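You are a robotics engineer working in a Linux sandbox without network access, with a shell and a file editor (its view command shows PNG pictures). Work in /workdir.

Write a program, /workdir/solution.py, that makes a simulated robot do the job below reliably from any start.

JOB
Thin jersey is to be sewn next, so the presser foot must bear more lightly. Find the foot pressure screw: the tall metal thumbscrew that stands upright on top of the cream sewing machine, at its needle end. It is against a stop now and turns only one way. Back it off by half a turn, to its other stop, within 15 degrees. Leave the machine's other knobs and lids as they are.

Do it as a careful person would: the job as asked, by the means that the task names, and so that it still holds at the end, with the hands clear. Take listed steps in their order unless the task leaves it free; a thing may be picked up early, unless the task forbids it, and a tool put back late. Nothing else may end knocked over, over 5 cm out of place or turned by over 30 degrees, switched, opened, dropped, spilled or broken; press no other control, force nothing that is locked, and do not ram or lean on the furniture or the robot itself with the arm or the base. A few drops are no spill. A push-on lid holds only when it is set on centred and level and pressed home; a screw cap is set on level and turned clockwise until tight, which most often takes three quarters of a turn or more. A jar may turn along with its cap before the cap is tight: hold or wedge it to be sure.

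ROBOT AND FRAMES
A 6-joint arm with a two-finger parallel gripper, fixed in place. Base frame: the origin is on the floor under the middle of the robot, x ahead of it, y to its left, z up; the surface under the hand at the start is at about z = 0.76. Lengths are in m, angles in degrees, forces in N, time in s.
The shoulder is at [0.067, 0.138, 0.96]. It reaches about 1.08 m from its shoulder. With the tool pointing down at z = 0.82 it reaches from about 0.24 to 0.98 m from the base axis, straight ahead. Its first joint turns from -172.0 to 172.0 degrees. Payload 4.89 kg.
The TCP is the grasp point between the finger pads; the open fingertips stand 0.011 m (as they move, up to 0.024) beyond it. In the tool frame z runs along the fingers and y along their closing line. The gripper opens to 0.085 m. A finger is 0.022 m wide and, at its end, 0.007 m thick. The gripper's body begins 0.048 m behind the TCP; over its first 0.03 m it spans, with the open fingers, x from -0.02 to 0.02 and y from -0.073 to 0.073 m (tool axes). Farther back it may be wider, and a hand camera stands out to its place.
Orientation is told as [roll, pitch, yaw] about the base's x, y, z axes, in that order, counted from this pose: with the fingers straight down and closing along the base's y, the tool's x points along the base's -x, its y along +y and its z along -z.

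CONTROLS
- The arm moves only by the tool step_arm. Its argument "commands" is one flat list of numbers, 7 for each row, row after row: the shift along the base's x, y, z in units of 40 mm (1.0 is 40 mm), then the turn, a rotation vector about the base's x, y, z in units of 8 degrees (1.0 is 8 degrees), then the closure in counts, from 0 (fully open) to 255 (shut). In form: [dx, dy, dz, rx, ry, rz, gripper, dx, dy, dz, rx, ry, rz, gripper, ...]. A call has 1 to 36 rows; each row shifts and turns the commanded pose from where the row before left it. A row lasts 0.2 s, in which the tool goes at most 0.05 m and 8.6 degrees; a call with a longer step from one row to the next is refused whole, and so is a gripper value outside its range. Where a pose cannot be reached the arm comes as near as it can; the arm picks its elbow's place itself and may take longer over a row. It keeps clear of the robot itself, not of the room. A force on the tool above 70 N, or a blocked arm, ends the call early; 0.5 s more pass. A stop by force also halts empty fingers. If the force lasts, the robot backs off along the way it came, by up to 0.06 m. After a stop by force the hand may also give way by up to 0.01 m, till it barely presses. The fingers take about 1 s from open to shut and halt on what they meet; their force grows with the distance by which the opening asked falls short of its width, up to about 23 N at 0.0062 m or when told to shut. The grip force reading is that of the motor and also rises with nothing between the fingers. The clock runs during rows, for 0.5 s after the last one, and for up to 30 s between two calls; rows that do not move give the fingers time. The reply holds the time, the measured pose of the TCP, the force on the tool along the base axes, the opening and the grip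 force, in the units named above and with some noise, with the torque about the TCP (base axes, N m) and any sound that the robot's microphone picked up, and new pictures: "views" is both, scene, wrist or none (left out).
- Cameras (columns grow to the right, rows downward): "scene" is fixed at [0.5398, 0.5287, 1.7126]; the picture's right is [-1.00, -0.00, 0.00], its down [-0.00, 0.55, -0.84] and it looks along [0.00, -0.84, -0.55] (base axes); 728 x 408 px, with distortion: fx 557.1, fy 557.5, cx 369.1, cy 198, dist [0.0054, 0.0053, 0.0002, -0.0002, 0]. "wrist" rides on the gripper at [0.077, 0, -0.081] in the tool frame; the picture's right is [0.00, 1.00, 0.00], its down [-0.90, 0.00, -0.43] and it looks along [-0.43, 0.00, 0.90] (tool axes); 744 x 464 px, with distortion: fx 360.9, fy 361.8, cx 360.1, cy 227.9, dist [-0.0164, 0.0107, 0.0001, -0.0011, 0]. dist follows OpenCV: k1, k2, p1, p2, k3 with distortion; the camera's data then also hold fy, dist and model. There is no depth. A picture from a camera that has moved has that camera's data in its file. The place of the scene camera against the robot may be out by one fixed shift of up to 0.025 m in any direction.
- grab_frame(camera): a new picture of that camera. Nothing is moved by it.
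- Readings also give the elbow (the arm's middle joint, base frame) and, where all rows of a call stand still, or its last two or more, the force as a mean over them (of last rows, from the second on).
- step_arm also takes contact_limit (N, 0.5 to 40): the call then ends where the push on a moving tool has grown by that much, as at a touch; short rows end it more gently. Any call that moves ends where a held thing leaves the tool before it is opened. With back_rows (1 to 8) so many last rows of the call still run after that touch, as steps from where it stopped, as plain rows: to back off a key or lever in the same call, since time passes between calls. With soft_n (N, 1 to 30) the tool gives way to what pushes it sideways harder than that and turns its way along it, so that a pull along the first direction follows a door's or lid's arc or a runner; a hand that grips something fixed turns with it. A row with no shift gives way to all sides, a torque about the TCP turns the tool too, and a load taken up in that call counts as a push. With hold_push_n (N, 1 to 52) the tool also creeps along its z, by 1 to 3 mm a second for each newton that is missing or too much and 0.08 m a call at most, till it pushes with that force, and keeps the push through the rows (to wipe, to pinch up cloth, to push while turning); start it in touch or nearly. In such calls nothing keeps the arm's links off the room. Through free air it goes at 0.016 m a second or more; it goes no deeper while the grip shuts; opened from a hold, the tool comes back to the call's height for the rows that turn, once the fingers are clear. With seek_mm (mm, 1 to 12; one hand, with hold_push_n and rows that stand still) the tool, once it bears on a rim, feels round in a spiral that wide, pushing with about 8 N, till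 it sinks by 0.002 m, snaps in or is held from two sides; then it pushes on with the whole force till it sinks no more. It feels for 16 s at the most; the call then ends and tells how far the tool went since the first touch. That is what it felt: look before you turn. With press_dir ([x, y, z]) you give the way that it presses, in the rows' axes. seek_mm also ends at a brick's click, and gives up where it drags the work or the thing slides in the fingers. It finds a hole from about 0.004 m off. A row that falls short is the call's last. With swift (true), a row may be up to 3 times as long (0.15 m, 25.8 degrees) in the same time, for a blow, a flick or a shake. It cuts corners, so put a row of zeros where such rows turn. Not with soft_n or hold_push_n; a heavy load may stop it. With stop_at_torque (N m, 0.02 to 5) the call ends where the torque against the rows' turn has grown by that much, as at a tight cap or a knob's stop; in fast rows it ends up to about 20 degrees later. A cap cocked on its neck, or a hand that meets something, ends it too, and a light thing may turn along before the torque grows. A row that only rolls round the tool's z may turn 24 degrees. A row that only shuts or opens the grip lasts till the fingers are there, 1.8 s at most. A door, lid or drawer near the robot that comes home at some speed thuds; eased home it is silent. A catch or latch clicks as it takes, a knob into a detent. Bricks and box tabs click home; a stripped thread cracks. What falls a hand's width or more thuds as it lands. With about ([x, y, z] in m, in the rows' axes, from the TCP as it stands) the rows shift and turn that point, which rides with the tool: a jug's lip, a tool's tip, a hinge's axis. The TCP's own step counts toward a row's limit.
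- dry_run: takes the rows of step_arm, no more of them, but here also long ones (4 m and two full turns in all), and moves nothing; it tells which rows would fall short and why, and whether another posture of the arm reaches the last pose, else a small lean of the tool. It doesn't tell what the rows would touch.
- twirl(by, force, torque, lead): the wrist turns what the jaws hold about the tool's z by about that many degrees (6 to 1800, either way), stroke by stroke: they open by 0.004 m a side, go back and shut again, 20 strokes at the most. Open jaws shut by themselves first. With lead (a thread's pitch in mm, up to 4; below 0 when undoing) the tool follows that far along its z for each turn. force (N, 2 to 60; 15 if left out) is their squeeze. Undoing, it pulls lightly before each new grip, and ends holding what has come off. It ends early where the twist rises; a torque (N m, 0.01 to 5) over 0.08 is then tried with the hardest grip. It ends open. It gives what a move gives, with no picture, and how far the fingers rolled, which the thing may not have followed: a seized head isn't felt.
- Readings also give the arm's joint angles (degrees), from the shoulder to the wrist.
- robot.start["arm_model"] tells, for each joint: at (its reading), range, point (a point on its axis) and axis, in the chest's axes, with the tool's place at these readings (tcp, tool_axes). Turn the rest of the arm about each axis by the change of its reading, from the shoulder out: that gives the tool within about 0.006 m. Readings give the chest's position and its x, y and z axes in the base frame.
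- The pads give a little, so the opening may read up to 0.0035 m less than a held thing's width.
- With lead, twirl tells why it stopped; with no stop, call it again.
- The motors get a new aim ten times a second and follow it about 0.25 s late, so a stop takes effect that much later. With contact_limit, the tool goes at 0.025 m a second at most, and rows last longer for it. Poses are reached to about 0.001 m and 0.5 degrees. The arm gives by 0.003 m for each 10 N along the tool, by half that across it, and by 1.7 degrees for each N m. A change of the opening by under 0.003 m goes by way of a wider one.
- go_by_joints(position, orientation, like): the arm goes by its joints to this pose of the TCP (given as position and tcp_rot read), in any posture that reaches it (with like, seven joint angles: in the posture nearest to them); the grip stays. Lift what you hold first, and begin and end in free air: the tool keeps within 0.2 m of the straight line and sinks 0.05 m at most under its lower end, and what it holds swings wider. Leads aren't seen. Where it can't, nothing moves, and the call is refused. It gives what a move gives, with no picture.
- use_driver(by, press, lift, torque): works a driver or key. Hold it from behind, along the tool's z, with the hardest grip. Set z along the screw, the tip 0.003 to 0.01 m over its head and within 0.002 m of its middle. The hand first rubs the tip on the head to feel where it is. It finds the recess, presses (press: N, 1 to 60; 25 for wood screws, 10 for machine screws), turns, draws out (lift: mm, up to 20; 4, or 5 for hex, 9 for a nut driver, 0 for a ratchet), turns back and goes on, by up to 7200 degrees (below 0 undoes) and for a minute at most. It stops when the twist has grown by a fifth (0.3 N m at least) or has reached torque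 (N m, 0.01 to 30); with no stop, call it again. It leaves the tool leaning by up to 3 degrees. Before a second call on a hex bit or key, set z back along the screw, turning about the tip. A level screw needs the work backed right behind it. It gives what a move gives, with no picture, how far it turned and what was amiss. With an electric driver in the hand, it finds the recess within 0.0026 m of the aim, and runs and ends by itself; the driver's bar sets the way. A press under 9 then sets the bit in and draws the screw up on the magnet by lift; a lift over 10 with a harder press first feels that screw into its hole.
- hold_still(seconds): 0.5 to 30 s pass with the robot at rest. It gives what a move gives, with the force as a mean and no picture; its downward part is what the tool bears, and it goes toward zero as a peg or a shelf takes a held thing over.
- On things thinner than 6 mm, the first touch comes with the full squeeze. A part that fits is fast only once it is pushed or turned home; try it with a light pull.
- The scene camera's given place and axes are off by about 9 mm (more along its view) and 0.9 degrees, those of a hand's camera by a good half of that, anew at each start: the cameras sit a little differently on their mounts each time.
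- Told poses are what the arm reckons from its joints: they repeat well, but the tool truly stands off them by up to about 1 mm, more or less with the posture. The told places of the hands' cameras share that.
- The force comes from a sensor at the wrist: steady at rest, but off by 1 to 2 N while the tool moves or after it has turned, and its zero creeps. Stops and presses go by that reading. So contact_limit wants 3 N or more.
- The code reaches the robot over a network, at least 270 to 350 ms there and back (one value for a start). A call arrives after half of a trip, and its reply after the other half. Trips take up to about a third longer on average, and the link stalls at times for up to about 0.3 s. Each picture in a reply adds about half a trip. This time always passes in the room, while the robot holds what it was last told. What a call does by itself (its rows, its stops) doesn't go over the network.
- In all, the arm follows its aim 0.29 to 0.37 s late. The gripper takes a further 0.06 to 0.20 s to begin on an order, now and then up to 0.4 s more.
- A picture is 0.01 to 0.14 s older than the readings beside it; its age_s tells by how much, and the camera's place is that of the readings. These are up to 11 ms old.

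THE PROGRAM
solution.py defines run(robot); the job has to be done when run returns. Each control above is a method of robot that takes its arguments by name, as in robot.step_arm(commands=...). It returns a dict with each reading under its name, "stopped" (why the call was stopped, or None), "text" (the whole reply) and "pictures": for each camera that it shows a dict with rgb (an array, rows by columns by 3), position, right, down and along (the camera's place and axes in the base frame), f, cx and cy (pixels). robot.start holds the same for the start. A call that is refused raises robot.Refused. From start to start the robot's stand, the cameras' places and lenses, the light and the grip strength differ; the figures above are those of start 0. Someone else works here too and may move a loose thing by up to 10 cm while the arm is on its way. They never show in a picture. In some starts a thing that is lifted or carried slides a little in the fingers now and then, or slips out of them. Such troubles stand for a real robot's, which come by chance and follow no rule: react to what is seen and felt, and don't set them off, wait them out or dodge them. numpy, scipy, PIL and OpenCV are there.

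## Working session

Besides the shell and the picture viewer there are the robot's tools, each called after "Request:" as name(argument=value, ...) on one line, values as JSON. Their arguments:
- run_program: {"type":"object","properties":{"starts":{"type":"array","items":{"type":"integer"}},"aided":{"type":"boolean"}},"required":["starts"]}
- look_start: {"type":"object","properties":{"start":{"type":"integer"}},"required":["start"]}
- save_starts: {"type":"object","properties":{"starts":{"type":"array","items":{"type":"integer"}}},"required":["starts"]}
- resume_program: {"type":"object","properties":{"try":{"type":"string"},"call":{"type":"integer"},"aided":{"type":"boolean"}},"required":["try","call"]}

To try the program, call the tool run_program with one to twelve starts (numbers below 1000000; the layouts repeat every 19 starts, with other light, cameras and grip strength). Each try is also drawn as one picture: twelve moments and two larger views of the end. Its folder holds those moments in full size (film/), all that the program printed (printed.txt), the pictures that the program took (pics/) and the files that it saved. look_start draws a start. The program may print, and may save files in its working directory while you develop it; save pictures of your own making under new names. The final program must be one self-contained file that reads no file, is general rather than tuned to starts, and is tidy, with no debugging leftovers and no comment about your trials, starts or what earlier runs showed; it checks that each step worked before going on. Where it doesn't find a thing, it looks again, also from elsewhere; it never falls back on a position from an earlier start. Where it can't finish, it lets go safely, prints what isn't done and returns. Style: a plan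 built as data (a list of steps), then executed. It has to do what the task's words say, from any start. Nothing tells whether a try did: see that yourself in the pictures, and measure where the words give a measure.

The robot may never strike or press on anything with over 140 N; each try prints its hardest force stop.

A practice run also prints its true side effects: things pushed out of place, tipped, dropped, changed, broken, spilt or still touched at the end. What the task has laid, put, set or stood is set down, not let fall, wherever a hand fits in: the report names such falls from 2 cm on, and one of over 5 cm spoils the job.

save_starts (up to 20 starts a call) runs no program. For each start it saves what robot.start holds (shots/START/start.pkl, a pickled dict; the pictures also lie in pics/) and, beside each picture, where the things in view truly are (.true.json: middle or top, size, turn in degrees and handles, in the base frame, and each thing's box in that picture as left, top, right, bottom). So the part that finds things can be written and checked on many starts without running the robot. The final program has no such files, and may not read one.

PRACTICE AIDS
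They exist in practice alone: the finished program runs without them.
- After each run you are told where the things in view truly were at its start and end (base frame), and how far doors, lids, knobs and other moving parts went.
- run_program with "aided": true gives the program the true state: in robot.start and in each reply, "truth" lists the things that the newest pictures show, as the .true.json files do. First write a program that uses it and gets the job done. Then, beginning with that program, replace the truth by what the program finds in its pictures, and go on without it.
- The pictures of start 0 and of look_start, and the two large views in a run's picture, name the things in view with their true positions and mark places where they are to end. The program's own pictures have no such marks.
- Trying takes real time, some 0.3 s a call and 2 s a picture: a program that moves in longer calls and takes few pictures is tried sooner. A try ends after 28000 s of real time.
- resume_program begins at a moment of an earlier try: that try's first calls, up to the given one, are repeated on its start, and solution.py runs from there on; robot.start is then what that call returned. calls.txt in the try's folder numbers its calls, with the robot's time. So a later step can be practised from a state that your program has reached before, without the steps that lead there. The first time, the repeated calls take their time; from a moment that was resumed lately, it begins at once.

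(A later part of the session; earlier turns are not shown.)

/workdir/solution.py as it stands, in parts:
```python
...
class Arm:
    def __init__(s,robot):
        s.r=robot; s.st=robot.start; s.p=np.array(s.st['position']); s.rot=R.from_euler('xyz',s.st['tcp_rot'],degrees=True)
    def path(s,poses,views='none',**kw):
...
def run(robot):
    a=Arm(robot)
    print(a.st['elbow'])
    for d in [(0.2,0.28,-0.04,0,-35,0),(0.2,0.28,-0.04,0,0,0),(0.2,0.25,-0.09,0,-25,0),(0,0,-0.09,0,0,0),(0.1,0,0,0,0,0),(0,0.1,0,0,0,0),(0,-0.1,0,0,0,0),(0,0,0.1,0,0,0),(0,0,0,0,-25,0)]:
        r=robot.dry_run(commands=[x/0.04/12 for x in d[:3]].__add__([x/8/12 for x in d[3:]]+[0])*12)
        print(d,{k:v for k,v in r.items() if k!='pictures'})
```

```bash
cd /workdir; cat > main.py <<'E'
"""Back off the sewing machine's foot pressure screw by half a turn, to its other stop.

The wrist camera finds the machine by stereo and the screw by its outline; light touches
then place the screw exactly. A brown guard ends right beside the screw's head, so the head
is held at the very edge of the pads and turned in short strokes on the side that is free.

Lengths are in m and angles in degrees. The machine's own axes are x toward its back,
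y toward its needle end and z up; its heading is the direction of that x.
"""
import cv2
import numpy as np
from scipy import ndimage
from scipy.optimize import least_squares
from scipy.spatial.transform import Rotation

TABLE_Z = 0.76
UP = np.array([0.0, 0.0, 1.0])

# The hand, in the base's axes with the fingers straight down.
SHIFT_UNIT, TURN_UNIT, MOST_ROWS = 0.04, 8.0, 36
OPEN, WIDE, LOOSE, SHUT = 0, 200, 215, 255
TIP_LENGTH = 0.024
PAD_HALF_WIDTH = 0.011
CAMERA_PLACE = np.array([-0.077, 0.0, 0.081])
CLEAR_SIGHT = np.array([0.33, 0.0, -0.944])  # a line of sight that passes the fingers
TOUCH_FORCE = 4.0
BUMP_FORCE = 8.0

# The screw's head (radius, height) and the guard's end, from the head's top in the machine's axes.
HEAD_RADIUS = 0.0043
HEAD_PROFILE = [(0.002, 0.0), (0.0041, -0.0024), (HEAD_RADIUS, -0.009)]
GUARD_CORNERS = np.array([[-0.030, 0.0003, 0.0045], [-0.004, -0.0011, -0.0025],
                          [-0.004, -0.0153, -0.0025], [-0.030, -0.0135, 0.0045]])

# Looking: places (y) to survey the table from, shifts for stereo, close views (yaw, tilt).
SURVEY_X, SURVEY_Z, SURVEY_TILT = 0.44, 1.35, 30
SURVEY_PLACES = [0.0, -0.15, 0.15, -0.3]
STEREO_SHIFTS = [(0, -0.04, 0), (0.02, 0, 0.03), (0, 0.04, 0), (0, 0, 0)]
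CLOSE_VIEWS = [(20, 28), (0, 30), (-30, 30), (-60, 28), (-90, 30), (-90, 8), (-55, 0), (-25, 12)]
CLOSE_RANGE = 0.19
LEAST_HEAD_MATCH, LEAST_GUARD_MATCH = 0.13, 0.25

# Turning: the hand clears the guard within half a stroke of FREE_YAW.
FREE_YAW, STROKE, TRAVEL = 32.0, 34.0, 180.0
GRIP_OFFSET = PAD_HALF_WIDTH - 0.0028
GRIP_DEPTH = 0.0075
HOVER = 0.008
STOP_TORQUE = 0.025


class Failed(Exception):
    """A step did not work."""


def attitude(yaw, tilt=0.0):
    """The hand turned by yaw about the vertical, its fingers leaning forward by tilt."""
    return Rotation.from_euler("yz", [-tilt, yaw], degrees=True)


# ---------------------------------------------------------------- seeing

class View:
    """An undistorted picture of the wrist camera, with its lens and pose."""

    def __init__(self, picture):
        self.lens = np.array([[picture["f"], 0, picture["cx"]],
                              [0, picture.get("fy", picture["f"]), picture["cy"]],
                              [0, 0, 1.0]])
        self.size = picture["rgb"].shape[1::-1]
        distortion = np.array(picture.get("dist", np.zeros(5)), float)
        maps = cv2.initUndistortRectifyMap(self.lens, distortion, None, self.lens, self.size,
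                                           cv2.CV_32FC1)
        self.rgb = cv2.remap(np.ascontiguousarray(picture["rgb"], np.uint8), *maps,
                             cv2.INTER_CUBIC, borderMode=cv2.BORDER_REPLICATE)
        self.grey = cv2.cvtColor(self.rgb, cv2.COLOR_RGB2GRAY)
        axes = np.array([picture["right"], picture["down"], picture["along"]], float).T
        self.told_origin = self.origin = np.array(picture["position"], float)
        self.told_axes = self.axes = Rotation.from_matrix(axes).as_matrix()

    def remount(self, error):
        """Corrects the told pose by the mount's error: a turn and a shift in the camera's axes."""
        self.axes = self.told_axes @ Rotation.from_rotvec(error[:3]).as_matrix()
        self.origin = self.told_origin + self.told_axes @ error[3:]

    def project(self, points):
        scaled = (points - self.origin) @ (self.axes @ self.lens.T)
        return scaled[..., :2] / scaled[..., 2:]

    def rays(self, pixels):
        return np.c_[pixels, np.ones(len(pixels))] @ (self.axes @ np.linalg.inv(self.lens)).T


def point_cloud(views, near=0.25, far=1.3):
    """Places and colours of what the last view shows, by a plane sweep against the others."""
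    def mean(image):
        return cv2.blur(image, (7, 7))

    *others, main = views
    *images, a = [cv2.GaussianBlur(view.grey.astype(np.float32), (0, 0), 0.7) for view in views]
    mean_a = mean(a)
    spread_a = mean(a * a) - mean_a ** 2 + 2
    best, depth = np.full_like(a, -1), np.full_like(a, far)
    for nearness in np.linspace(1 / far, 1 / near, 96):
        score = 0
        for view, image in zip(others, images):
            plane = main.axes + np.outer(main.origin - view.origin, [0, 0, nearness])
            warp = view.lens @ view.axes.T @ plane @ np.linalg.inv(main.lens)
            b = cv2.warpPerspective(image, warp, main.size,
                                    flags=cv2.INTER_LINEAR | cv2.WARP_INVERSE_MAP)
            mean_b = mean(b)
            spread_b = mean(b * b) - mean_b ** 2 + 2
            score = score + (mean(a * b) - mean_a * mean_b) / np.sqrt(spread_a * spread_b)
        score = cv2.blur(score, (3, 3)) / len(others)
        depth[score > best] = 1 / nearness
        best = np.maximum(best, score)
    smooth = ndimage.maximum_filter(depth, 5) - ndimage.minimum_filter(depth, 5) < 0.06 * depth
    rows, columns = np.nonzero((best > 0.6) & smooth & (depth > 1.02 * near) & (depth < 0.98 * far))
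    points = main.origin + main.rays(np.c_[columns, rows]) * depth[rows, columns, None]
    return points, cv2.blur(main.rgb, (3, 3))[rows, columns].astype(float)


def pale_bodies(points, colours):
    """The mostly pale, free-standing things that rise well over the table, largest first."""
    high = points[:, 2] > TABLE_Z + 0.17
    if not high.any():
        return []
    pale = (colours.min(1) > 0.6 * colours.max(1)) & (colours.mean(1) > 0.8 * np.median(colours))
    points, pale = points[high], pale[high]
    cells = tuple(((points[:, :2] - points[:, :2].min(0)) / 0.01).astype(int).T)
    count = np.zeros([index.max() + 1 for index in cells])
    np.add.at(count, cells, 1)
    labels = ndimage.label(count >= 8, np.ones((3, 3)))[0][cells]
    sizes = np.bincount(labels)
    return [points[labels == label] for label in np.argsort(-sizes)
            if label and sizes[label] > 2000 and pale[labels == label].mean() > 0.4]


def find_needle_end(views):
    """The crest of the machine's needle end, which is its taller one, and its heading."""
    for body in pale_bodies(*point_cloud(views)):
        across, along = np.linalg.eigh(np.cov(body[:, :2].T))[1].T
        width = np.ptp(np.percentile(body[:, :2] @ across, [0.5, 99.5]))
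        station = body[:, :2] @ along
        first, last = np.percentile(station, [0.5, 99.5])
        ends = [body[station < first + 0.07], body[station > last - 0.07]]
        tops = [np.percentile(end[:, 2], 97) for end in ends]
        if not (0.3 < last - first < 0.65 and 0.06 < width < 0.25
                and min(tops) + 0.02 < max(tops) < TABLE_Z + 0.42):
            continue
        along = along * np.sign(tops[1] - tops[0])
        back = np.array([along[1], -along[0]])
        end = ends[np.argmax(tops)]
        crest = end[end[:, 2] > max(tops) - 0.015, :2]
        place = along * np.median(crest @ along) + back * np.percentile(crest @ back, 85)
        return np.append(place, max(tops)), np.degrees(np.arctan2(back[1], back[0]))
    raise Failed("no sewing machine is in view")


def calibrate(views):
    """Corrects the camera's mount so that the rays to features seen in two views meet."""
    sift = cv2.SIFT_create(nfeatures=1500, contrastThreshold=0.015, enable_precise_upscale=True)
    features = [(view, *sift.detectAndCompute(view.grey, None)) for view in views]
    features = [(view, cv2.KeyPoint_convert(spots), codes)
                for view, spots, codes in features if len(spots) > 1]
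    pairs = []
    for i, (one, pixels_one, codes_one) in enumerate(features):
        for two, pixels_two, codes_two in features[:i]:
            matches = [best for best, rival in cv2.BFMatcher().knnMatch(codes_one, codes_two, k=2)
                       if best.distance < 0.7 * rival.distance]
            a = pixels_one[[match.queryIdx for match in matches]]
            b = pixels_two[[match.trainIdx for match in matches]]
            in_room = np.linalg.norm(a - b, axis=1) > 4  # the fingers keep their pixels
            pairs.append((one, a[in_room], two, b[in_room]))
    if sum(len(pair[1]) for pair in pairs) < 200:
        raise Failed("the pictures have too little in common")

    likely = np.array([0.01] * 3 + [0.005] * 3)

    def misses(error):
        for view in views:
            view.remount(error)
        result = [0.3 * error / likely]
        for one, a, two, b in pairs:
            base, rays_a, rays_b = two.origin - one.origin, one.rays(a), two.rays(b)
            normal_a, normal_b = np.cross(base, rays_a), np.cross(base, rays_b)
            result.append(one.lens[0, 0] * (normal_a * rays_b).sum(1)
                          / np.sqrt((normal_a ** 2 + normal_b ** 2).sum(1)))
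        return np.concatenate(result)

    error = np.zeros(6)
    for tolerance in (5, 1.5, 0.5):
        error = least_squares(misses, error, loss="cauchy", f_scale=tolerance, x_scale=likely).x
    for view in views:
        view.remount(error)


def screw_shapes(top, heading):
    """The head and the guard's end as convex shapes: corners, and which lie on a cut end."""
    angles = np.linspace(0, 2 * np.pi, 20, endpoint=False)
    head = np.array([[r * np.cos(a), r * np.sin(a), z] for r, z in HEAD_PROFILE for a in angles])
    return [(top + head, head[:, 2] == head[:, 2].min()),
            (top + attitude(heading).apply(GUARD_CORNERS), [True, False, False, True])]


def outline(view, corners, cut):
    """Points along a convex shape's outline, and its outward normals there in the picture."""
    pixels = view.project(corners)
    hull = cv2.convexHull(pixels.astype(np.float32), returnPoints=False)[:, 0]
    points, normals = [], []
    for i, j in zip(hull, np.roll(hull, -1)):
        if not (cut[i] and cut[j]):
            side = corners[j] - corners[i]
            count = max(1, round(np.linalg.norm(side) / 0.0015))
            du, dv = (pixels[j] - pixels[i]) / np.linalg.norm(pixels[j] - pixels[i])
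            points += [corners[i] + side * (k + 0.5) / count for k in range(count)]
            normals += [(dv, -du)] * count
    return np.array(points), np.array(normals)


def edge_field(view, blur):
    """For each pixel the way toward the brighter side, of length near 1 on a clear edge."""
    brightness = np.sqrt(view.rgb[..., :2].mean(2) / (view.grey.mean() + 1))
    slope = blur * np.dstack(np.gradient(cv2.GaussianBlur(brightness, (0, 0), blur))[::-1])
    return (slope / (np.linalg.norm(slope, axis=2, keepdims=True) + 0.1)).astype(np.float32)


def outline_match(views, fields, shape, shifts):
    """For each shift of a shape, how clearly it stands out dark in all the views."""
    total = 0
    for view, field in zip(views, fields):
        points, normals = outline(view, *shape)
        pixels = view.project(shifts[:, None] + points).astype(np.float32)
        total = total + (cv2.remap(field, pixels, None, cv2.INTER_CUBIC) * normals).sum(2).mean(1)
    return total / len(views)


def find_screw(views, top, heading):
    """The top of the screw and the machine's heading, sought from coarse to fine round a guess."""
    stages = [(2.0, 0.0024, 15, [0]),  # blur in px, step, steps each way, turns
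              (1.0, 0.0008, 14, [0]),
              (0.8, 0.0003, 5, range(-8, 9))]
    for blur, step, count, turns in stages:
        fields = [edge_field(view, blur) for view in views]
        shifts = step * (np.indices([2 * count + 1] * 3).reshape(3, -1).T - count)
        scores = np.array([[outline_match(views, fields, shape, shifts)
                            for shape in screw_shapes(top, heading + turn)] for turn in turns])
        i, j = np.unravel_index(scores.sum(1).argmax(), (len(turns), len(shifts)))
        print("stage", scores[i, :, j].round(2), scores.sum(1)[i][np.linalg.norm(shifts - shifts[j], axis=1) > 5 * step].max().round(2), 1e3 * shifts[j], turns[i])  # DBG
        top, heading = top + shifts[j], heading + turns[i]
    head_match, guard_match = scores[i, :, j]
    if head_match < LEAST_HEAD_MATCH or guard_match < LEAST_GUARD_MATCH:
        raise Failed("the screw does not show at the machine's needle end")
    return top, heading


# ---------------------------------------------------------------- moving

class Hand:
    """Moves the gripper and keeps its newest readings."""

    def __init__(self, robot):
        self.robot, self.reading, self.grip = robot, robot.start, OPEN

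    @property
    def position(self):
        return np.array(self.reading["position"], float)

    @property
    def rotation(self):
        return Rotation.from_euler("xyz", self.reading["tcp_rot"], degrees=True)

    @property
    def gap(self):
        return self.reading["finger_gap"]

    def step(self, rows, shift=(0, 0, 0), turn=(0, 0, 0), rest=1, **options):
        """Makes a shift and a turn in even rows, then rests; tells whether it was stopped."""
        row = [*np.divide(shift, rows * SHIFT_UNIT), *np.divide(turn, rows * TURN_UNIT), self.grip]
        commands = [float(number) for number in row * rows + [0, 0, 0, 0, 0, 0, self.grip] * rest]
        self.reading = self.robot.step_arm(commands=commands, **options)
        return bool(self.reading["stopped"])

    def set_grip(self, grip):
        self.grip = grip
        self.step(1)

    def move(self, position, rotation, pace=0.03, **options):
        """Goes straight to a pose, by at most pace a row."""
        shift = position - self.position
        turn = (rotation * self.rotation.inv()).as_rotvec(degrees=True)
        rows = int(max(np.linalg.norm(shift) / pace, np.linalg.norm(turn) / 7)) + 1
        if self.step(min(rows, MOST_ROWS - 1), shift, turn, **options):
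            raise Failed("the hand met something on its way")
        if np.linalg.norm(position - self.position) > 0.004:
            raise Failed("the hand did not reach its place")

    def creep(self, position, rotation):
        """Goes slowly to a pose close to the machine, and stops at a bump."""
        self.move(position, rotation, pace=0.003, contact_limit=BUMP_FORCE)

    def touch(self, shift):
        """Feels its way along a shift; gives the TCP's place at the touch."""
        rows = min(int(np.linalg.norm(shift) / 0.0005) + 1, MOST_ROWS)
        if not self.step(rows, shift, rest=0, contact_limit=TOUCH_FORCE):
            raise Failed("the fingers did not meet the screw where it was seen")
        print("touch", self.position, self.reading["contact_force"])  # DBG
        return self.position

    def look(self, position, rotation):
        self.move(position, rotation, views="wrist")
        return View(self.reading["pictures"]["wrist"])

    def twist(self, point, samples=5):
        """The mean torque on the resting hand about the vertical through a point."""
        torques = []
        for _ in range(samples):
            self.reading = self.robot.hold_still(seconds=0.5)
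            lever = np.cross(self.position - point, self.reading["contact_force"])
            torques.append(self.reading["wrist_torque"][2] + lever[2])
        print("   tq", np.round(torques, 3), self.reading["contact_force"], self.gap)  # DBG
        return np.mean(torques)


# ---------------------------------------------------------------- the job

class Job:
    """The steps of the job, and what they have learnt of the screw."""

    def __init__(self, robot):
        self.hand = Hand(robot)
        self.top = self.heading = None

    def pose(self, out, height, swing=0.0):
        """The hand out from the screw on its free side, the fingertips at a height over its top."""
        rotation = attitude(self.heading + FREE_YAW + swing)
        return self.top + rotation.apply([out, 0, height + TIP_LENGTH]), rotation

    def free_axes(self):
        """The level ways out from the screw and along the fingers' closing line."""
        return attitude(self.heading + FREE_YAW).apply(np.eye(3)[:2])

    def correct(self, way, felt):
        """Takes the screw's place along one way from a felt point."""
        error = (felt - self.top) @ way
        print("correct", round(1e3 * error, 2))  # DBG
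        if abs(error) > 0.005:
            raise Failed("what the fingers met is not where the screw was seen")
        self.top = self.top + error * way

    def look_from(self, y):
        hand, level = self.hand, attitude(0)
        x_now, y_now, _ = hand.position
        hand.move(np.array([SURVEY_X, y_now, max(SURVEY_Z, hand.position[2])]), level)
        survey = [hand.look(np.add([SURVEY_X, y, SURVEY_Z], shift), attitude(0, SURVEY_TILT))
                  for shift in STEREO_SHIFTS]
        crest, heading = find_needle_end(survey)
        close = []
        for yaw, tilt in CLOSE_VIEWS:
            rotation = attitude(heading + yaw, tilt)
            place = crest - rotation.apply(CLOSE_RANGE * CLEAR_SIGHT + CAMERA_PLACE)
            close.append(hand.look(place, rotation))
        calibrate(survey + close)
        self.top, self.heading = find_screw(close, crest, heading)
        print("seen", crest.round(4), round(heading, 1), self.top.round(4), round(self.heading, 1))  # DBG

    def see_screw(self):
        self.look_from(0)

    def feel_top(self):
        self.hand.set_grip(SHUT)
        self.hand.move(*self.pose(GRIP_OFFSET, 0.045))
        self.hand.creep(*self.pose(GRIP_OFFSET, HOVER))
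        self.correct(UP, self.hand.touch(-(HOVER + 0.006) * UP) - TIP_LENGTH * UP)
        self.hand.move(*self.pose(GRIP_OFFSET, HOVER))

    def feel_side(self):
        out, _ = self.free_axes()
        touching = PAD_HALF_WIDTH + HEAD_RADIUS
        self.hand.move(*self.pose(touching + 0.006, HOVER))
        self.hand.creep(*self.pose(touching + 0.006, -GRIP_DEPTH))
        self.correct(out, self.hand.touch(-0.012 * out) - touching * out)
        self.hand.move(*self.pose(touching + 0.006, HOVER), pace=0.005)

    def straddle(self):
        _, across = self.free_axes()
        self.hand.set_grip(WIDE)
        self.hand.move(*self.pose(GRIP_OFFSET, HOVER))
        self.hand.creep(*self.pose(GRIP_OFFSET, -GRIP_DEPTH))
        gap = self.hand.gap
        left = self.hand.touch(0.011 * across)
        self.hand.move(left - 0.004 * across, self.hand.rotation)
        right = self.hand.touch(-0.011 * across)
        width = gap - (left - right) @ across
        print("width", round(1e3 * width, 1))  # DBG
        if abs(width - 2 * HEAD_RADIUS) > 0.004:
            raise Failed("what stands between the fingers is not the screw's head")
        self.correct(across, (left + right) / 2)
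        self.hand.move(*self.pose(GRIP_OFFSET, -GRIP_DEPTH))
        self.hand.set_grip(LOOSE)
        print("felt", self.top.round(4))  # DBG

    def stroke(self, way):
        """Grips the head, turns it by a stroke and lets go; tells whether a stop held it."""
        hand = self.hand
        hand.move(*self.pose(GRIP_OFFSET, -GRIP_DEPTH, -way * STROKE / 2), contact_limit=BUMP_FORCE)
        hand.set_grip(SHUT)
        if abs(hand.gap - 2 * HEAD_RADIUS) > 0.0035:
            raise Failed("the fingers did not close on the screw's head")
        stopped = hand.step(7, turn=way * STROKE * UP, about=(self.top - hand.position).tolist(),
                            contact_limit=2 * BUMP_FORCE)
        if stopped or hand.gap < HEAD_RADIUS:
            raise Failed("the hand did not get through its stroke with the screw")
        held = hand.twist(self.top)
        hand.set_grip(LOOSE)
        drag = way * (hand.twist(self.top) - held)
        print("stroke", way, round(drag, 3), hand.reading["tcp_rot"])  # DBG
        return drag > STOP_TORQUE

    def turn(self):
        for way in [1] + [-1] * 7:
            self.stroke(way)

    def withdraw(self):
        self.hand.step(4, 0.02 * UP, rest=0)
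        self.hand.step(4, 0.08 * UP)


def run(robot):
    job = Job(robot)
    plan = [("finding the screw", job.see_screw),
            ("feeling the top of its head", job.feel_top),
            ("feeling the side of its head", job.feel_side),
            ("centring the fingers on its head", job.straddle),
            ("turning it to its other stop", job.turn),
            ("taking the hand clear", job.withdraw)]
    for name, step in plan:
        try:
            step()
        except (Failed, robot.Refused) as reason:
            print(f"Not done: {name}: {reason}.")
            return
E
cp main.py solution.py
```

```text
(no output)
```

Request:
run_program(starts=[0,3,9])

```text
start 0: the program ran to its end; ended at 254 s after 144 calls; force stops 0; side effects: none; picture: runs/009_start0/film.png
truly, at the start (base frame, m): foot pressure knob middle [0.752, -0.149, 1.074], turned to 0.0 degrees (shut 0.0, open 180.0)
truly, at the end (base frame, m): foot pressure knob middle [0.752, -0.149, 1.074], turned to 179.9 degrees (shut 0.0, open 180.0); oil filler lid middle [0.736, -0.285, 1.058], turned to -0.0 degrees (shut 0.0, open 110.0); thread cone middle [1.0, -0.147, 1.124], turned 20.0 degrees; thread cone middle [0.998, -0.106, 1.124], turned -27.0 degrees; thread cone middle [1.003, -0.193, 1.124], turned 67.0 degrees; thread cone middle [0.994, -0.047, 1.124], turned -74.0 degrees; slim thread cone middle [1.001, -0.234, 1.124], turned 114.0 degrees; slim thread cone middle [0.989, -0.012, 1.124], turned -121.0 degrees; thread cone middle [1.01, -0.276, 1.124], turned 161.0 degrees; thread cone middle [0.992, 0.025, 1.124], turned -168.0 degrees; presser foot lever middle [0.812, -0.13, 0.904], turned to -0.0 degrees (shut 0.0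, open 70.0); mini thread cone middle [1.003, -0.309, 1.105], turned -152.0 degrees; lamp adapter middle [1.033, -0.05, 1.33], turned -90.0 degrees; slim thread cone middle [0.985, 0.062, 1.124], turned 145.0 degrees; left needle tension knob middle [0.658, -0.403, 1.031], turned to 90.0 degrees (shut 0.0, open 180.0); thread cone middle [1.01, -0.343, 1.124], turned -105.0 degrees
truly, parts that move: foot pressure knob turns from 0 (shut) to 180 (open) degrees: 0 at the start, 0 to 180 on the way, 179.9 at the end; oil filler lid turns from 0 (shut) to 110 (open) degrees: -0 at the start, -0 to -0 on the way, -0 at the end; left needle tension knob turns from 0 (shut) to 180 (open) degrees: 90 at the start, 90 to 90 on the way, 90 at the end; presser foot lever turns from 0 (shut) to 70 (open) degrees: -0 at the start, -0 to -0 on the way, -0 at the end; presser foot slides from 0 (shut) to 8 (open) mm: -0 at the start, -0 to -0 on the way, -0 at the end; middle needle tension knob turns from 0 (shut) to 180 (open) degrees: 90 at the start, 90 to 90 on the way, 90 at the end
stage [0.24 0.42] 0.4 [-2.4  7.2 -2.4] 0
stage [0.2  0.39] 0.54 [ 6.4  0.8 -0.8] 0
stage [0.27 0.42] 0.61 [-0.3  0.9  0. ] 3
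seen [ 0.7463 -0.1583  1.0882] -3.7 [ 0.75   -0.1494  1.085 ] -0.7
touch [ 0.7583 -0.1445  1.1096] [1.4, -0.6, 0.3]
correct 0.57
touch [ 0.7644 -0.1401  1.1026] [-0.1, 0.6, -0.5]
correct 1.85
touch [ 0.7569 -0.1405  1.1015] [0.8, -1.4, -0.1]
touch [ 0.7608 -0.1493  1.1019] [-1.6, 1.9, 0.0]
width 8.4
correct -0.78
felt [ 0.752  -0.1491  1.0856]
   tq [-0.086 -0.091 -0.056 -0.07  -0.046] [-1.1, -4.0, 0.7] 0.0083
   tq [-0.017 -0.014 -0.017 -0.004 -0.013] [0.7, -1.5, 0.8] 0.0131
stroke 1 0.057 [0.1, 0.0, 48.4]
   tq [-0.014 -0.007 -0.04  -0.015 -0.017] [0.7, 2.9, -0.8] 0.0083
   tq [-0.003  0.016  0.004  0.014  0.004] [-0.8, 1.6, -0.5] 0.0131
stroke -1 -0.026 [0.1, -0.2, 14.0]
   tq [ 0.021 -0.013 -0.01  -0.011 -0.022] [-1.3, 1.9, -1.0] 0.0083
   tq [-0.02  -0.009 -0.009 -0.017 -0.008] [-2.0, 2.2, -0.1] 0.0131
stroke -1 0.005 [-0.1, -0.1, 14.4]
   tq [-0.016  0.01  -0.004 -0.002  0.016] [1.0, 3.4, 0.5] 0.0083
   tq [0.009 0.002 0.011 0.01  0.006] [0.0, 1.9, 0.7] 0.0131
stroke -1 -0.007 [0.1, 0.1, 14.5]
   tq [ 0.011  0.006  0.021  0.024 -0.002] [0.8, 1.3, -0.3] 0.0083
   tq [0.01  0.009 0.008 0.019 0.018] [0.0, 1.0, -0.4] 0.0131
stroke -1 -0.0 [-0.1, 0.1, 14.2]
   tq [ 0.019 -0.009  0.043  0.011  0.01 ] [-1.4, 2.3, -0.6] 0.0083
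   tq [-0.014  0.007  0.012  0.005  0.015] [-0.4, 1.9, -0.2] 0.0131
stroke -1 0.01 [-0.1, 0.1, 14.3]
   tq [0.044 0.065 0.002 0.003 0.037] [0.3, 3.3, 0.6] 0.0083
   tq [0.043 0.047 0.032 0.032 0.031] [-0.9, 2.2, 0.1] 0.0131
stroke -1 -0.007 [0.0, -0.3, 14.3]
   tq [ 0.067  0.02   0.018 -0.001  0.014] [0.3, 3.2, 2.4] 0.0083
   tq [0.01  0.017 0.021 0.017 0.02 ] [-0.2, 2.6, 0.0] 0.0131
stroke -1 0.007 [0.2, 0.3, 14.1]

start 3: the program ran to its end; ended at 254 s after 144 calls; force stops 0; side effects: none; picture: runs/009_start3/film.png
truly, at the start (base frame, m): foot pressure knob middle [0.752, -0.149, 1.074], turned to 0.0 degrees (shut 0.0, open 180.0)
truly, at the end (base frame, m): foot pressure knob middle [0.752, -0.149, 1.074], turned to 180.0 degrees (shut 0.0, open 180.0); oil filler lid middle [0.736, -0.285, 1.058], turned to -0.0 degrees (shut 0.0, open 110.0); thread cone middle [1.0, -0.147, 1.124], turned 20.0 degrees; thread cone middle [0.998, -0.106, 1.124], turned -27.0 degrees; thread cone middle [1.003, -0.193, 1.124], turned 67.0 degrees; thread cone middle [0.994, -0.047, 1.124], turned -74.0 degrees; slim thread cone middle [1.001, -0.235, 1.124], turned 114.0 degrees; thread cone middle [1.01, -0.276, 1.124], turned 161.0 degrees; thread cone middle [0.993, 0.024, 1.124], turned -168.0 degrees; presser foot lever middle [0.812, -0.13, 0.904], turned to -0.0 degrees (shut 0.0, open 70.0); mini thread cone middle [1.003, -0.309, 1.105], turned -152.0 degrees; lamp adapter middle [1.033, -0.05, 1.33], turned -90.0 degrees; thread cone middle [1.01, -0.343, 1.124], turned -105.0 degrees; lamp lead middle [0.976, -0.105, 0.949]; presser foot middle [0.747, -0.152, 0.853], slid to -0.0 (shut 0.0, open 0.008); thread cone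 middle [1.012, -0.383, 1.124], turned -58.0 degrees
truly, parts that move: foot pressure knob turns from 0 (shut) to 180 (open) degrees: 0 at the start, 0 to 180 on the way, 180 at the end; left needle tension knob turns from 0 (shut) to 180 (open) degrees: 90 at the start, 90 to 90 on the way, 90 at the end; oil filler lid turns from 0 (shut) to 110 (open) degrees: -0 at the start, -0 to -0 on the way, -0 at the end; presser foot lever turns from 0 (shut) to 70 (open) degrees: -0 at the start, -0 to -0 on the way, -0 at the end; presser foot slides from 0 (shut) to 8 (open) mm: -0 at the start, -0 to -0 on the way, -0 at the end; middle needle tension knob turns from 0 (shut) to 180 (open) degrees: 90 at the start, 90 to 90 on the way, 90 at the end
stage [0.23 0.45] 0.5 [-2.4 12.   9.6] 0
stage [0.21 0.39] 0.53 [ 0.  -0.8 -1.6] 0
stage [0.24 0.41] 0.6 [-0.3  0.9 -0.3] 3
seen [ 0.7545 -0.1627  1.0788] -3.2 [ 0.7518 -0.1506  1.0865] -0.2
touch [ 0.7592 -0.1456  1.1098] [0.2, 0.6, 0.3]
correct -0.68
touch [ 0.7659 -0.1428  1.1025] [0.6, 0.5, 0.2]
correct 0.76
touch [ 0.7561 -0.1415  1.1014] [1.0, -1.3, -0.4]
touch [ 0.7623 -0.1494  1.1021] [-0.6, 1.0, 0.4]
width 8.0
correct 0.5
felt [ 0.7522 -0.1498  1.0858]
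   tq [-0.068 -0.072 -0.053 -0.06  -0.03 ] [-1.6, 3.7, 0.4] 0.0084
   tq [-0.004 -0.004 -0.004 -0.005 -0.004] [-0.6, 0.4, -1.7] 0.0132
stroke 1 0.052 [-0.3, 0.2, 48.6]
   tq [ 0.006 -0.014 -0.007  0.01  -0.001] [0.1, -0.1, 1.5] 0.0084
   tq [-0.003 -0.003 -0.002 -0.004 -0.015] [0.0, -0.6, 0.7] 0.0132
stroke -1 0.004 [0.0, 0.2, 14.9]
   tq [ 0.007 -0.004  0.006  0.008  0.009] [0.4, -1.3, 1.3] 0.0084
   tq [0.007 0.018 0.01  0.018 0.019] [0.3, 0.0, 0.9] 0.0132
stroke -1 -0.009 [0.2, 0.0, 14.9]
   tq [-0.006  0.006  0.004 -0.007  0.002] [-0.8, 2.4, 0.7] 0.0084
   tq [-0.015 -0.005 -0.005 -0.004 -0.005] [0.2, -0.5, 1.1] 0.0132
stroke -1 0.006 [0.1, 0.0, 14.7]
   tq [-0.013 -0.013  0.013  0.012  0.008] [1.0, -1.4, 1.5] 0.0084
   tq [ 0.007  0.009  0.008 -0.001  0.02 ] [0.3, 0.1, 1.6] 0.0132
stroke -1 -0.008 [-0.1, -0.1, 14.7]
   tq [0.015 0.026 0.015 0.011 0.024] [-0.8, 2.6, 0.4] 0.0084
   tq [-0.002 -0.004  0.007  0.008  0.008] [0.6, -0.1, 0.4] 0.0132
stroke -1 0.015 [0.1, -0.2, 14.7]
   tq [0.011 0.022 0.027 0.012 0.014] [-1.8, 0.1, 0.4] 0.0084
   tq [0.008 0.017 0.017 0.017 0.016] [0.8, -0.3, 0.4] 0.0132
stroke -1 0.002 [0.1, 0.1, 15.0]
   tq [-0.023  0.002 -0.012 -0.015  0.012] [1.2, -2.0, 1.2] 0.0084
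   tq [0.003 0.002 0.014 0.004 0.004] [0.2, -0.7, 0.8] 0.0132
stroke -1 -0.012 [-0.2, -0.2, 14.6]

start 9: the program ran to its end; ended at 256 s after 144 calls; force stops 0; side effects: none; picture: runs/009_start9/film.png
truly, at the start (base frame, m): foot pressure knob middle [0.752, -0.149, 1.074], turned to 0.0 degrees (shut 0.0, open 180.0)
truly, at the end (base frame, m): foot pressure knob middle [0.752, -0.149, 1.074], turned to 180.0 degrees (shut 0.0, open 180.0); oil filler lid middle [0.736, -0.285, 1.058], turned to -0.0 degrees (shut 0.0, open 110.0); thread cone middle [1.0, -0.147, 1.124], turned 20.0 degrees; thread cone middle [0.998, -0.106, 1.124], turned -27.0 degrees; thread cone middle [0.994, -0.047, 1.124], turned -74.0 degrees; slim thread cone middle [1.001, -0.235, 1.124], turned 114.0 degrees; slim thread cone middle [0.989, -0.012, 1.124], turned -121.0 degrees; thread cone middle [1.01, -0.276, 1.124], turned 161.0 degrees; thread cone middle [0.993, 0.024, 1.124], turned -168.0 degrees; mini thread cone middle [1.003, -0.309, 1.105], turned -152.0 degrees; slim thread cone middle [0.985, 0.062, 1.124], turned 145.0 degrees; thread cone middle [1.01, -0.343, 1.124], turned -105.0 degrees; lamp lead middle [0.976, -0.105, 0.949]; slim thread cone middle [0.981, 0.092, 1.124], turned 98.0 degrees; thread cone middle [1.012, -0.383, 1.124], turned -58.0 degrees; extension cord plug middle [0.966, 0.135, 1.38], turned -90.0 degrees
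truly, parts that move: foot pressure knob turns from 0 (shut) to 180 (open) degrees: 0 at the start, 0 to 180 on the way, 180 at the end; left needle tension knob turns from 0 (shut) to 180 (open) degrees: 90 at the start, 90 to 90 on the way, 90 at the end; oil filler lid turns from 0 (shut) to 110 (open) degrees: -0 at the start, -0 to -0 on the way, -0 at the end; middle needle tension knob turns from 0 (shut) to 180 (open) degrees: 90 at the start, 90 to 90 on the way, 90 at the end; presser foot lever turns from 0 (shut) to 70 (open) degrees: -0 at the start, -0 to -0 on the way, -0 at the end; presser foot slides from 0 (shut) to 8 (open) mm: -0 at the start, -0 to -0 on the way, -0 at the end
stage [0.28 0.41] 0.42 [0. 0. 0.] 0
stage [0.26 0.38] 0.55 [7.2 1.6 0. ] 0
stage [0.3  0.43] 0.66 [-0.3  0.6 -0.6] 4
seen [ 0.7438 -0.1503  1.0866] -3.1 [ 0.7507 -0.1481  1.086 ] 0.9
touch [ 0.7571 -0.1429  1.11  ] [-0.2, 0.7, 0.7]
correct 0.01
touch [ 0.7634 -0.1408  1.1033] [0.4, -0.1, 0.2]
correct -0.64
touch [ 0.7559 -0.1414  1.1029] [0.3, -1.0, -0.1]
touch [ 0.7611 -0.1496  1.1027] [-0.8, 0.5, 0.3]
width 8.2
correct -2.03
felt [ 0.7513 -0.1502  1.086 ]
   tq [-0.106 -0.046 -0.003  0.001  0.003] [2.3, 1.3, 1.0] 0.0083
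   tq [0.024 0.014 0.016 0.025 0.013] [1.6, 0.6, 0.8] 0.0128
stroke 1 0.049 [-0.1, 0.1, 50.1]
   tq [-0.02  -0.022 -0.028 -0.028 -0.029] [-1.3, -1.5, -0.4] 0.0083
   tq [-0.048 -0.037 -0.037 -0.039 -0.027] [-1.7, -1.4, -1.5] 0.0131
stroke -1 0.012 [0.3, -0.2, 15.7]
   tq [-0.03  -0.028 -0.034 -0.029 -0.025] [-1.6, 0.1, -0.9] 0.0083
   tq [-0.018 -0.027 -0.032 -0.028 -0.017] [-2.2, -1.6, -0.1] 0.0131
stroke -1 -0.005 [-0.2, 0.1, 16.0]
   tq [-0.029 -0.024 -0.029 -0.005 -0.01 ] [-1.3, -3.0, -0.2] 0.0083
   tq [-0.006 -0.006 -0.003 -0.004 -0.003] [-2.4, -1.1, -0.1] 0.0128
stroke -1 -0.015 [0.1, -0.2, 16.0]
   tq [-0.054 -0.034 -0.039 -0.056 -0.028] [-1.7, 1.0, -0.1] 0.0083
   tq [-0.037 -0.033 -0.035 -0.036 -0.036] [-1.3, -1.2, -0.4] 0.0131
stroke -1 -0.007 [0.1, -0.1, 15.8]
   tq [-0.021 -0.031 -0.01  -0.01  -0.012] [-0.6, -3.2, -1.0] 0.0083
   tq [-0.005 -0.017 -0.007 -0.017 -0.009] [-1.2, -1.6, -1.0] 0.0131
stroke -1 -0.006 [0.0, 0.2, 16.0]
   tq [ 0.112  0.081  0.013 -0.023  0.001] [-1.3, -0.3, 2.6] 0.0083
   tq [-0.017 -0.004 -0.005  0.006 -0.015] [-0.9, -0.9, -0.5] 0.0141
stroke -1 0.044 [-0.1, 0.2, 15.8]
   tq [ 0.063 -0.024 -0.045 -0.041 -0.036] [-1.1, -1.0, -0.6] 0.0083
   tq [-0.024 -0.033 -0.032 -0.024 -0.026] [-1.4, -1.1, -1.0] 0.0128
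stroke -1 0.011 [0.0, -0.2, 16.0]
```

```bash
cd /workdir; sed -n 26,34p runs/009_start9/calls.txt | cut -c1-150; python - <<'E'
s=open('main.py').read()
s=s[:s.index('def run')]+'''
def run(robot):
    j=Job(robot); h=j.hand; h.grip=LOOSE
    j.heading=h.reading['tcp_rot'][2]-FREE_YAW
    j.top=np.zeros(3); j.top=h.position-j.pose(GRIP_OFFSET,-GRIP_DEPTH)[0]
    now=lambda:[t for t in h.reading['truth'] if t['name']=='foot pressure knob'][0]['now']
    for way,lim,rows in [(1,0.08,12)]+[(-1,0.06,12)]*3+[(-1,0.08,12)]*3+[(-1,0.08,12),(-1,0.12,12),(-1,0.16,12),(-1,0.22,12),(-1,0.3,12),(-1,0.16,6),(-1,0.22,6)]:
        h.move(*j.pose(GRIP_OFFSET,-GRIP_DEPTH,-way*STROKE/2),contact_limit=BUMP_FORCE)
        h.set_grip(SHUT); y0=h.reading['tcp_rot'][2]; t0=h.reading['wrist_torque'][2]
        h.step(rows,turn=way*STROKE*UP,rest=0,about=(j.top-h.position).tolist(),stop_at_torque=lim)
        print(way,lim,rows,round(h.reading['tcp_rot'][2]-y0,1),t0,h.reading['wrist_torque'][2],h.reading['contact_force'],now(),(h.reading['stopped'] or '')[:70])
        h.set_grip(LOOSE)
'''
open('solution.py','w').write(s)
E
```

```text
26 72.5 s step_arm
27 73.9 s step_arm
28 77.9 s step_arm
29 79.2 s step_arm
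30 80.7 s step_arm
31 82.5 s step_arm
32 84.2 s step_arm
33 86.7 s step_arm
34 88.0 s hold_still
```

Request:
resume_program(try="009_start9", call=30, aided=true)

```text
start 9: the program ran to its end; ended at 189 s after 56 calls; force stops 0; side effects: none; picture: runs/010_start9/film.png
truly, at the start (base frame, m): foot pressure knob middle [0.752, -0.149, 1.074], turned to 0.0 degrees (shut 0.0, open 180.0)
truly, at the end (base frame, m): foot pressure knob middle [0.752, -0.149, 1.074], turned to 180.0 degrees (shut 0.0, open 180.0); oil filler lid middle [0.736, -0.285, 1.058], turned to -0.0 degrees (shut 0.0, open 110.0); thread cone middle [1.0, -0.147, 1.124], turned 20.0 degrees; thread cone middle [0.998, -0.106, 1.124], turned -27.0 degrees; thread cone middle [0.994, -0.047, 1.124], turned -74.0 degrees; slim thread cone middle [1.001, -0.235, 1.124], turned 114.0 degrees; slim thread cone middle [0.989, -0.012, 1.124], turned -121.0 degrees; lamp lead middle [0.976, -0.105, 0.949]; thread cone middle [1.01, -0.276, 1.124], turned 161.0 degrees; thread cone middle [0.993, 0.024, 1.124], turned -168.0 degrees; slim thread cone middle [0.985, 0.062, 1.124], turned 145.0 degrees; phone middle [0.655, -0.224, 0.818], turned 90.0 degrees; slim thread cone middle [0.981, 0.092, 1.124], turned 98.0 degrees; short thread cone middle [0.903, -0.088, 0.798], turned -90.0 degrees; stout thread cone middle [0.937, -0.148, 0.787], turned -92.0 degrees; extension cord middle [0.972, 0.116, 0.976]
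truly, parts that move: foot pressure knob turns from 0 (shut) to 180 (open) degrees: 0 at the start, 0 to 180 on the way, 180 at the end; left needle tension knob turns from 0 (shut) to 180 (open) degrees: 90 at the start, 90 to 90 on the way, 90 at the end; oil filler lid turns from 0 (shut) to 110 (open) degrees: -0 at the start, -0 to -0 on the way, -0 at the end; middle needle tension knob turns from 0 (shut) to 180 (open) degrees: 90 at the start, 90 to 90 on the way, 90 at the end; needle bar slides from 0 (shut) to 18 (open) mm: 0 at the start, 0 to 0 on the way, 0 at the end; presser foot slides from 0 (shut) to 8 (open) mm: -0 at the start, -0 to -0 on the way, -0 at the end
1 0.08 12 0.2 -0.03 0.03 [-0.4, 0.1, 0.8] 2.4 stopped in row 2: the torque grew by the amount asked; the commanded p
-1 0.06 12 -34.2 0.02 -0.06 [-2.5, 1.7, -0.5] 36.5 
-1 0.06 12 -33.9 -0.01 -0.05 [-6.0, 0.9, -0.9] 70.3 
-1 0.06 12 -33.8 0.0 -0.02 [-3.4, 1.8, -0.7] 104.0 
-1 0.08 12 -33.8 -0.04 0.0 [-5.7, -1.6, -0.6] 137.8 
-1 0.08 12 -33.8 0.0 -0.03 [-3.4, 1.6, -0.4] 171.5 
-1 0.08 12 -9.4 0.03 -0.01 [-0.1, 0.3, 0.2] 178.6 stopped in row 5: the torque grew by the amount asked; the commanded p
-1 0.08 12 -2.3 -0.01 -0.01 [-0.2, 0.1, 0.3] 177.7 stopped in row 3: the torque grew by the amount asked; the commanded p
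-1 0.12 12 -3.0 -0.02 -0.03 [-0.7, 1.0, 0.0] 177.5 stopped in row 3: the torque grew by the amount asked; the commanded p
-1 0.16 12 -4.4 0.01 -0.01 [-1.1, 0.0, 0.7] 178.3 stopped in row 4: the torque grew by the amount asked; the commanded p
-1 0.22 12 -8.9 -0.04 -0.01 [1.0, -0.9, -0.8] 179.2 stopped in row 4: the torque grew by the amount asked; the commanded p
-1 0.3 12 -33.7 -0.01 0.08 [-1.9, 2.3, -0.5] 180.0 
-1 0.16 6 -4.6 0.06 -0.01 [-1.7, 1.3, -0.1] 174.5 stopped in row 3: the torque grew by the amount asked; the commanded p
-1 0.22 6 -33.7 -0.01 0.11 [-2.7, 1.0, 0.0] 180.0
```

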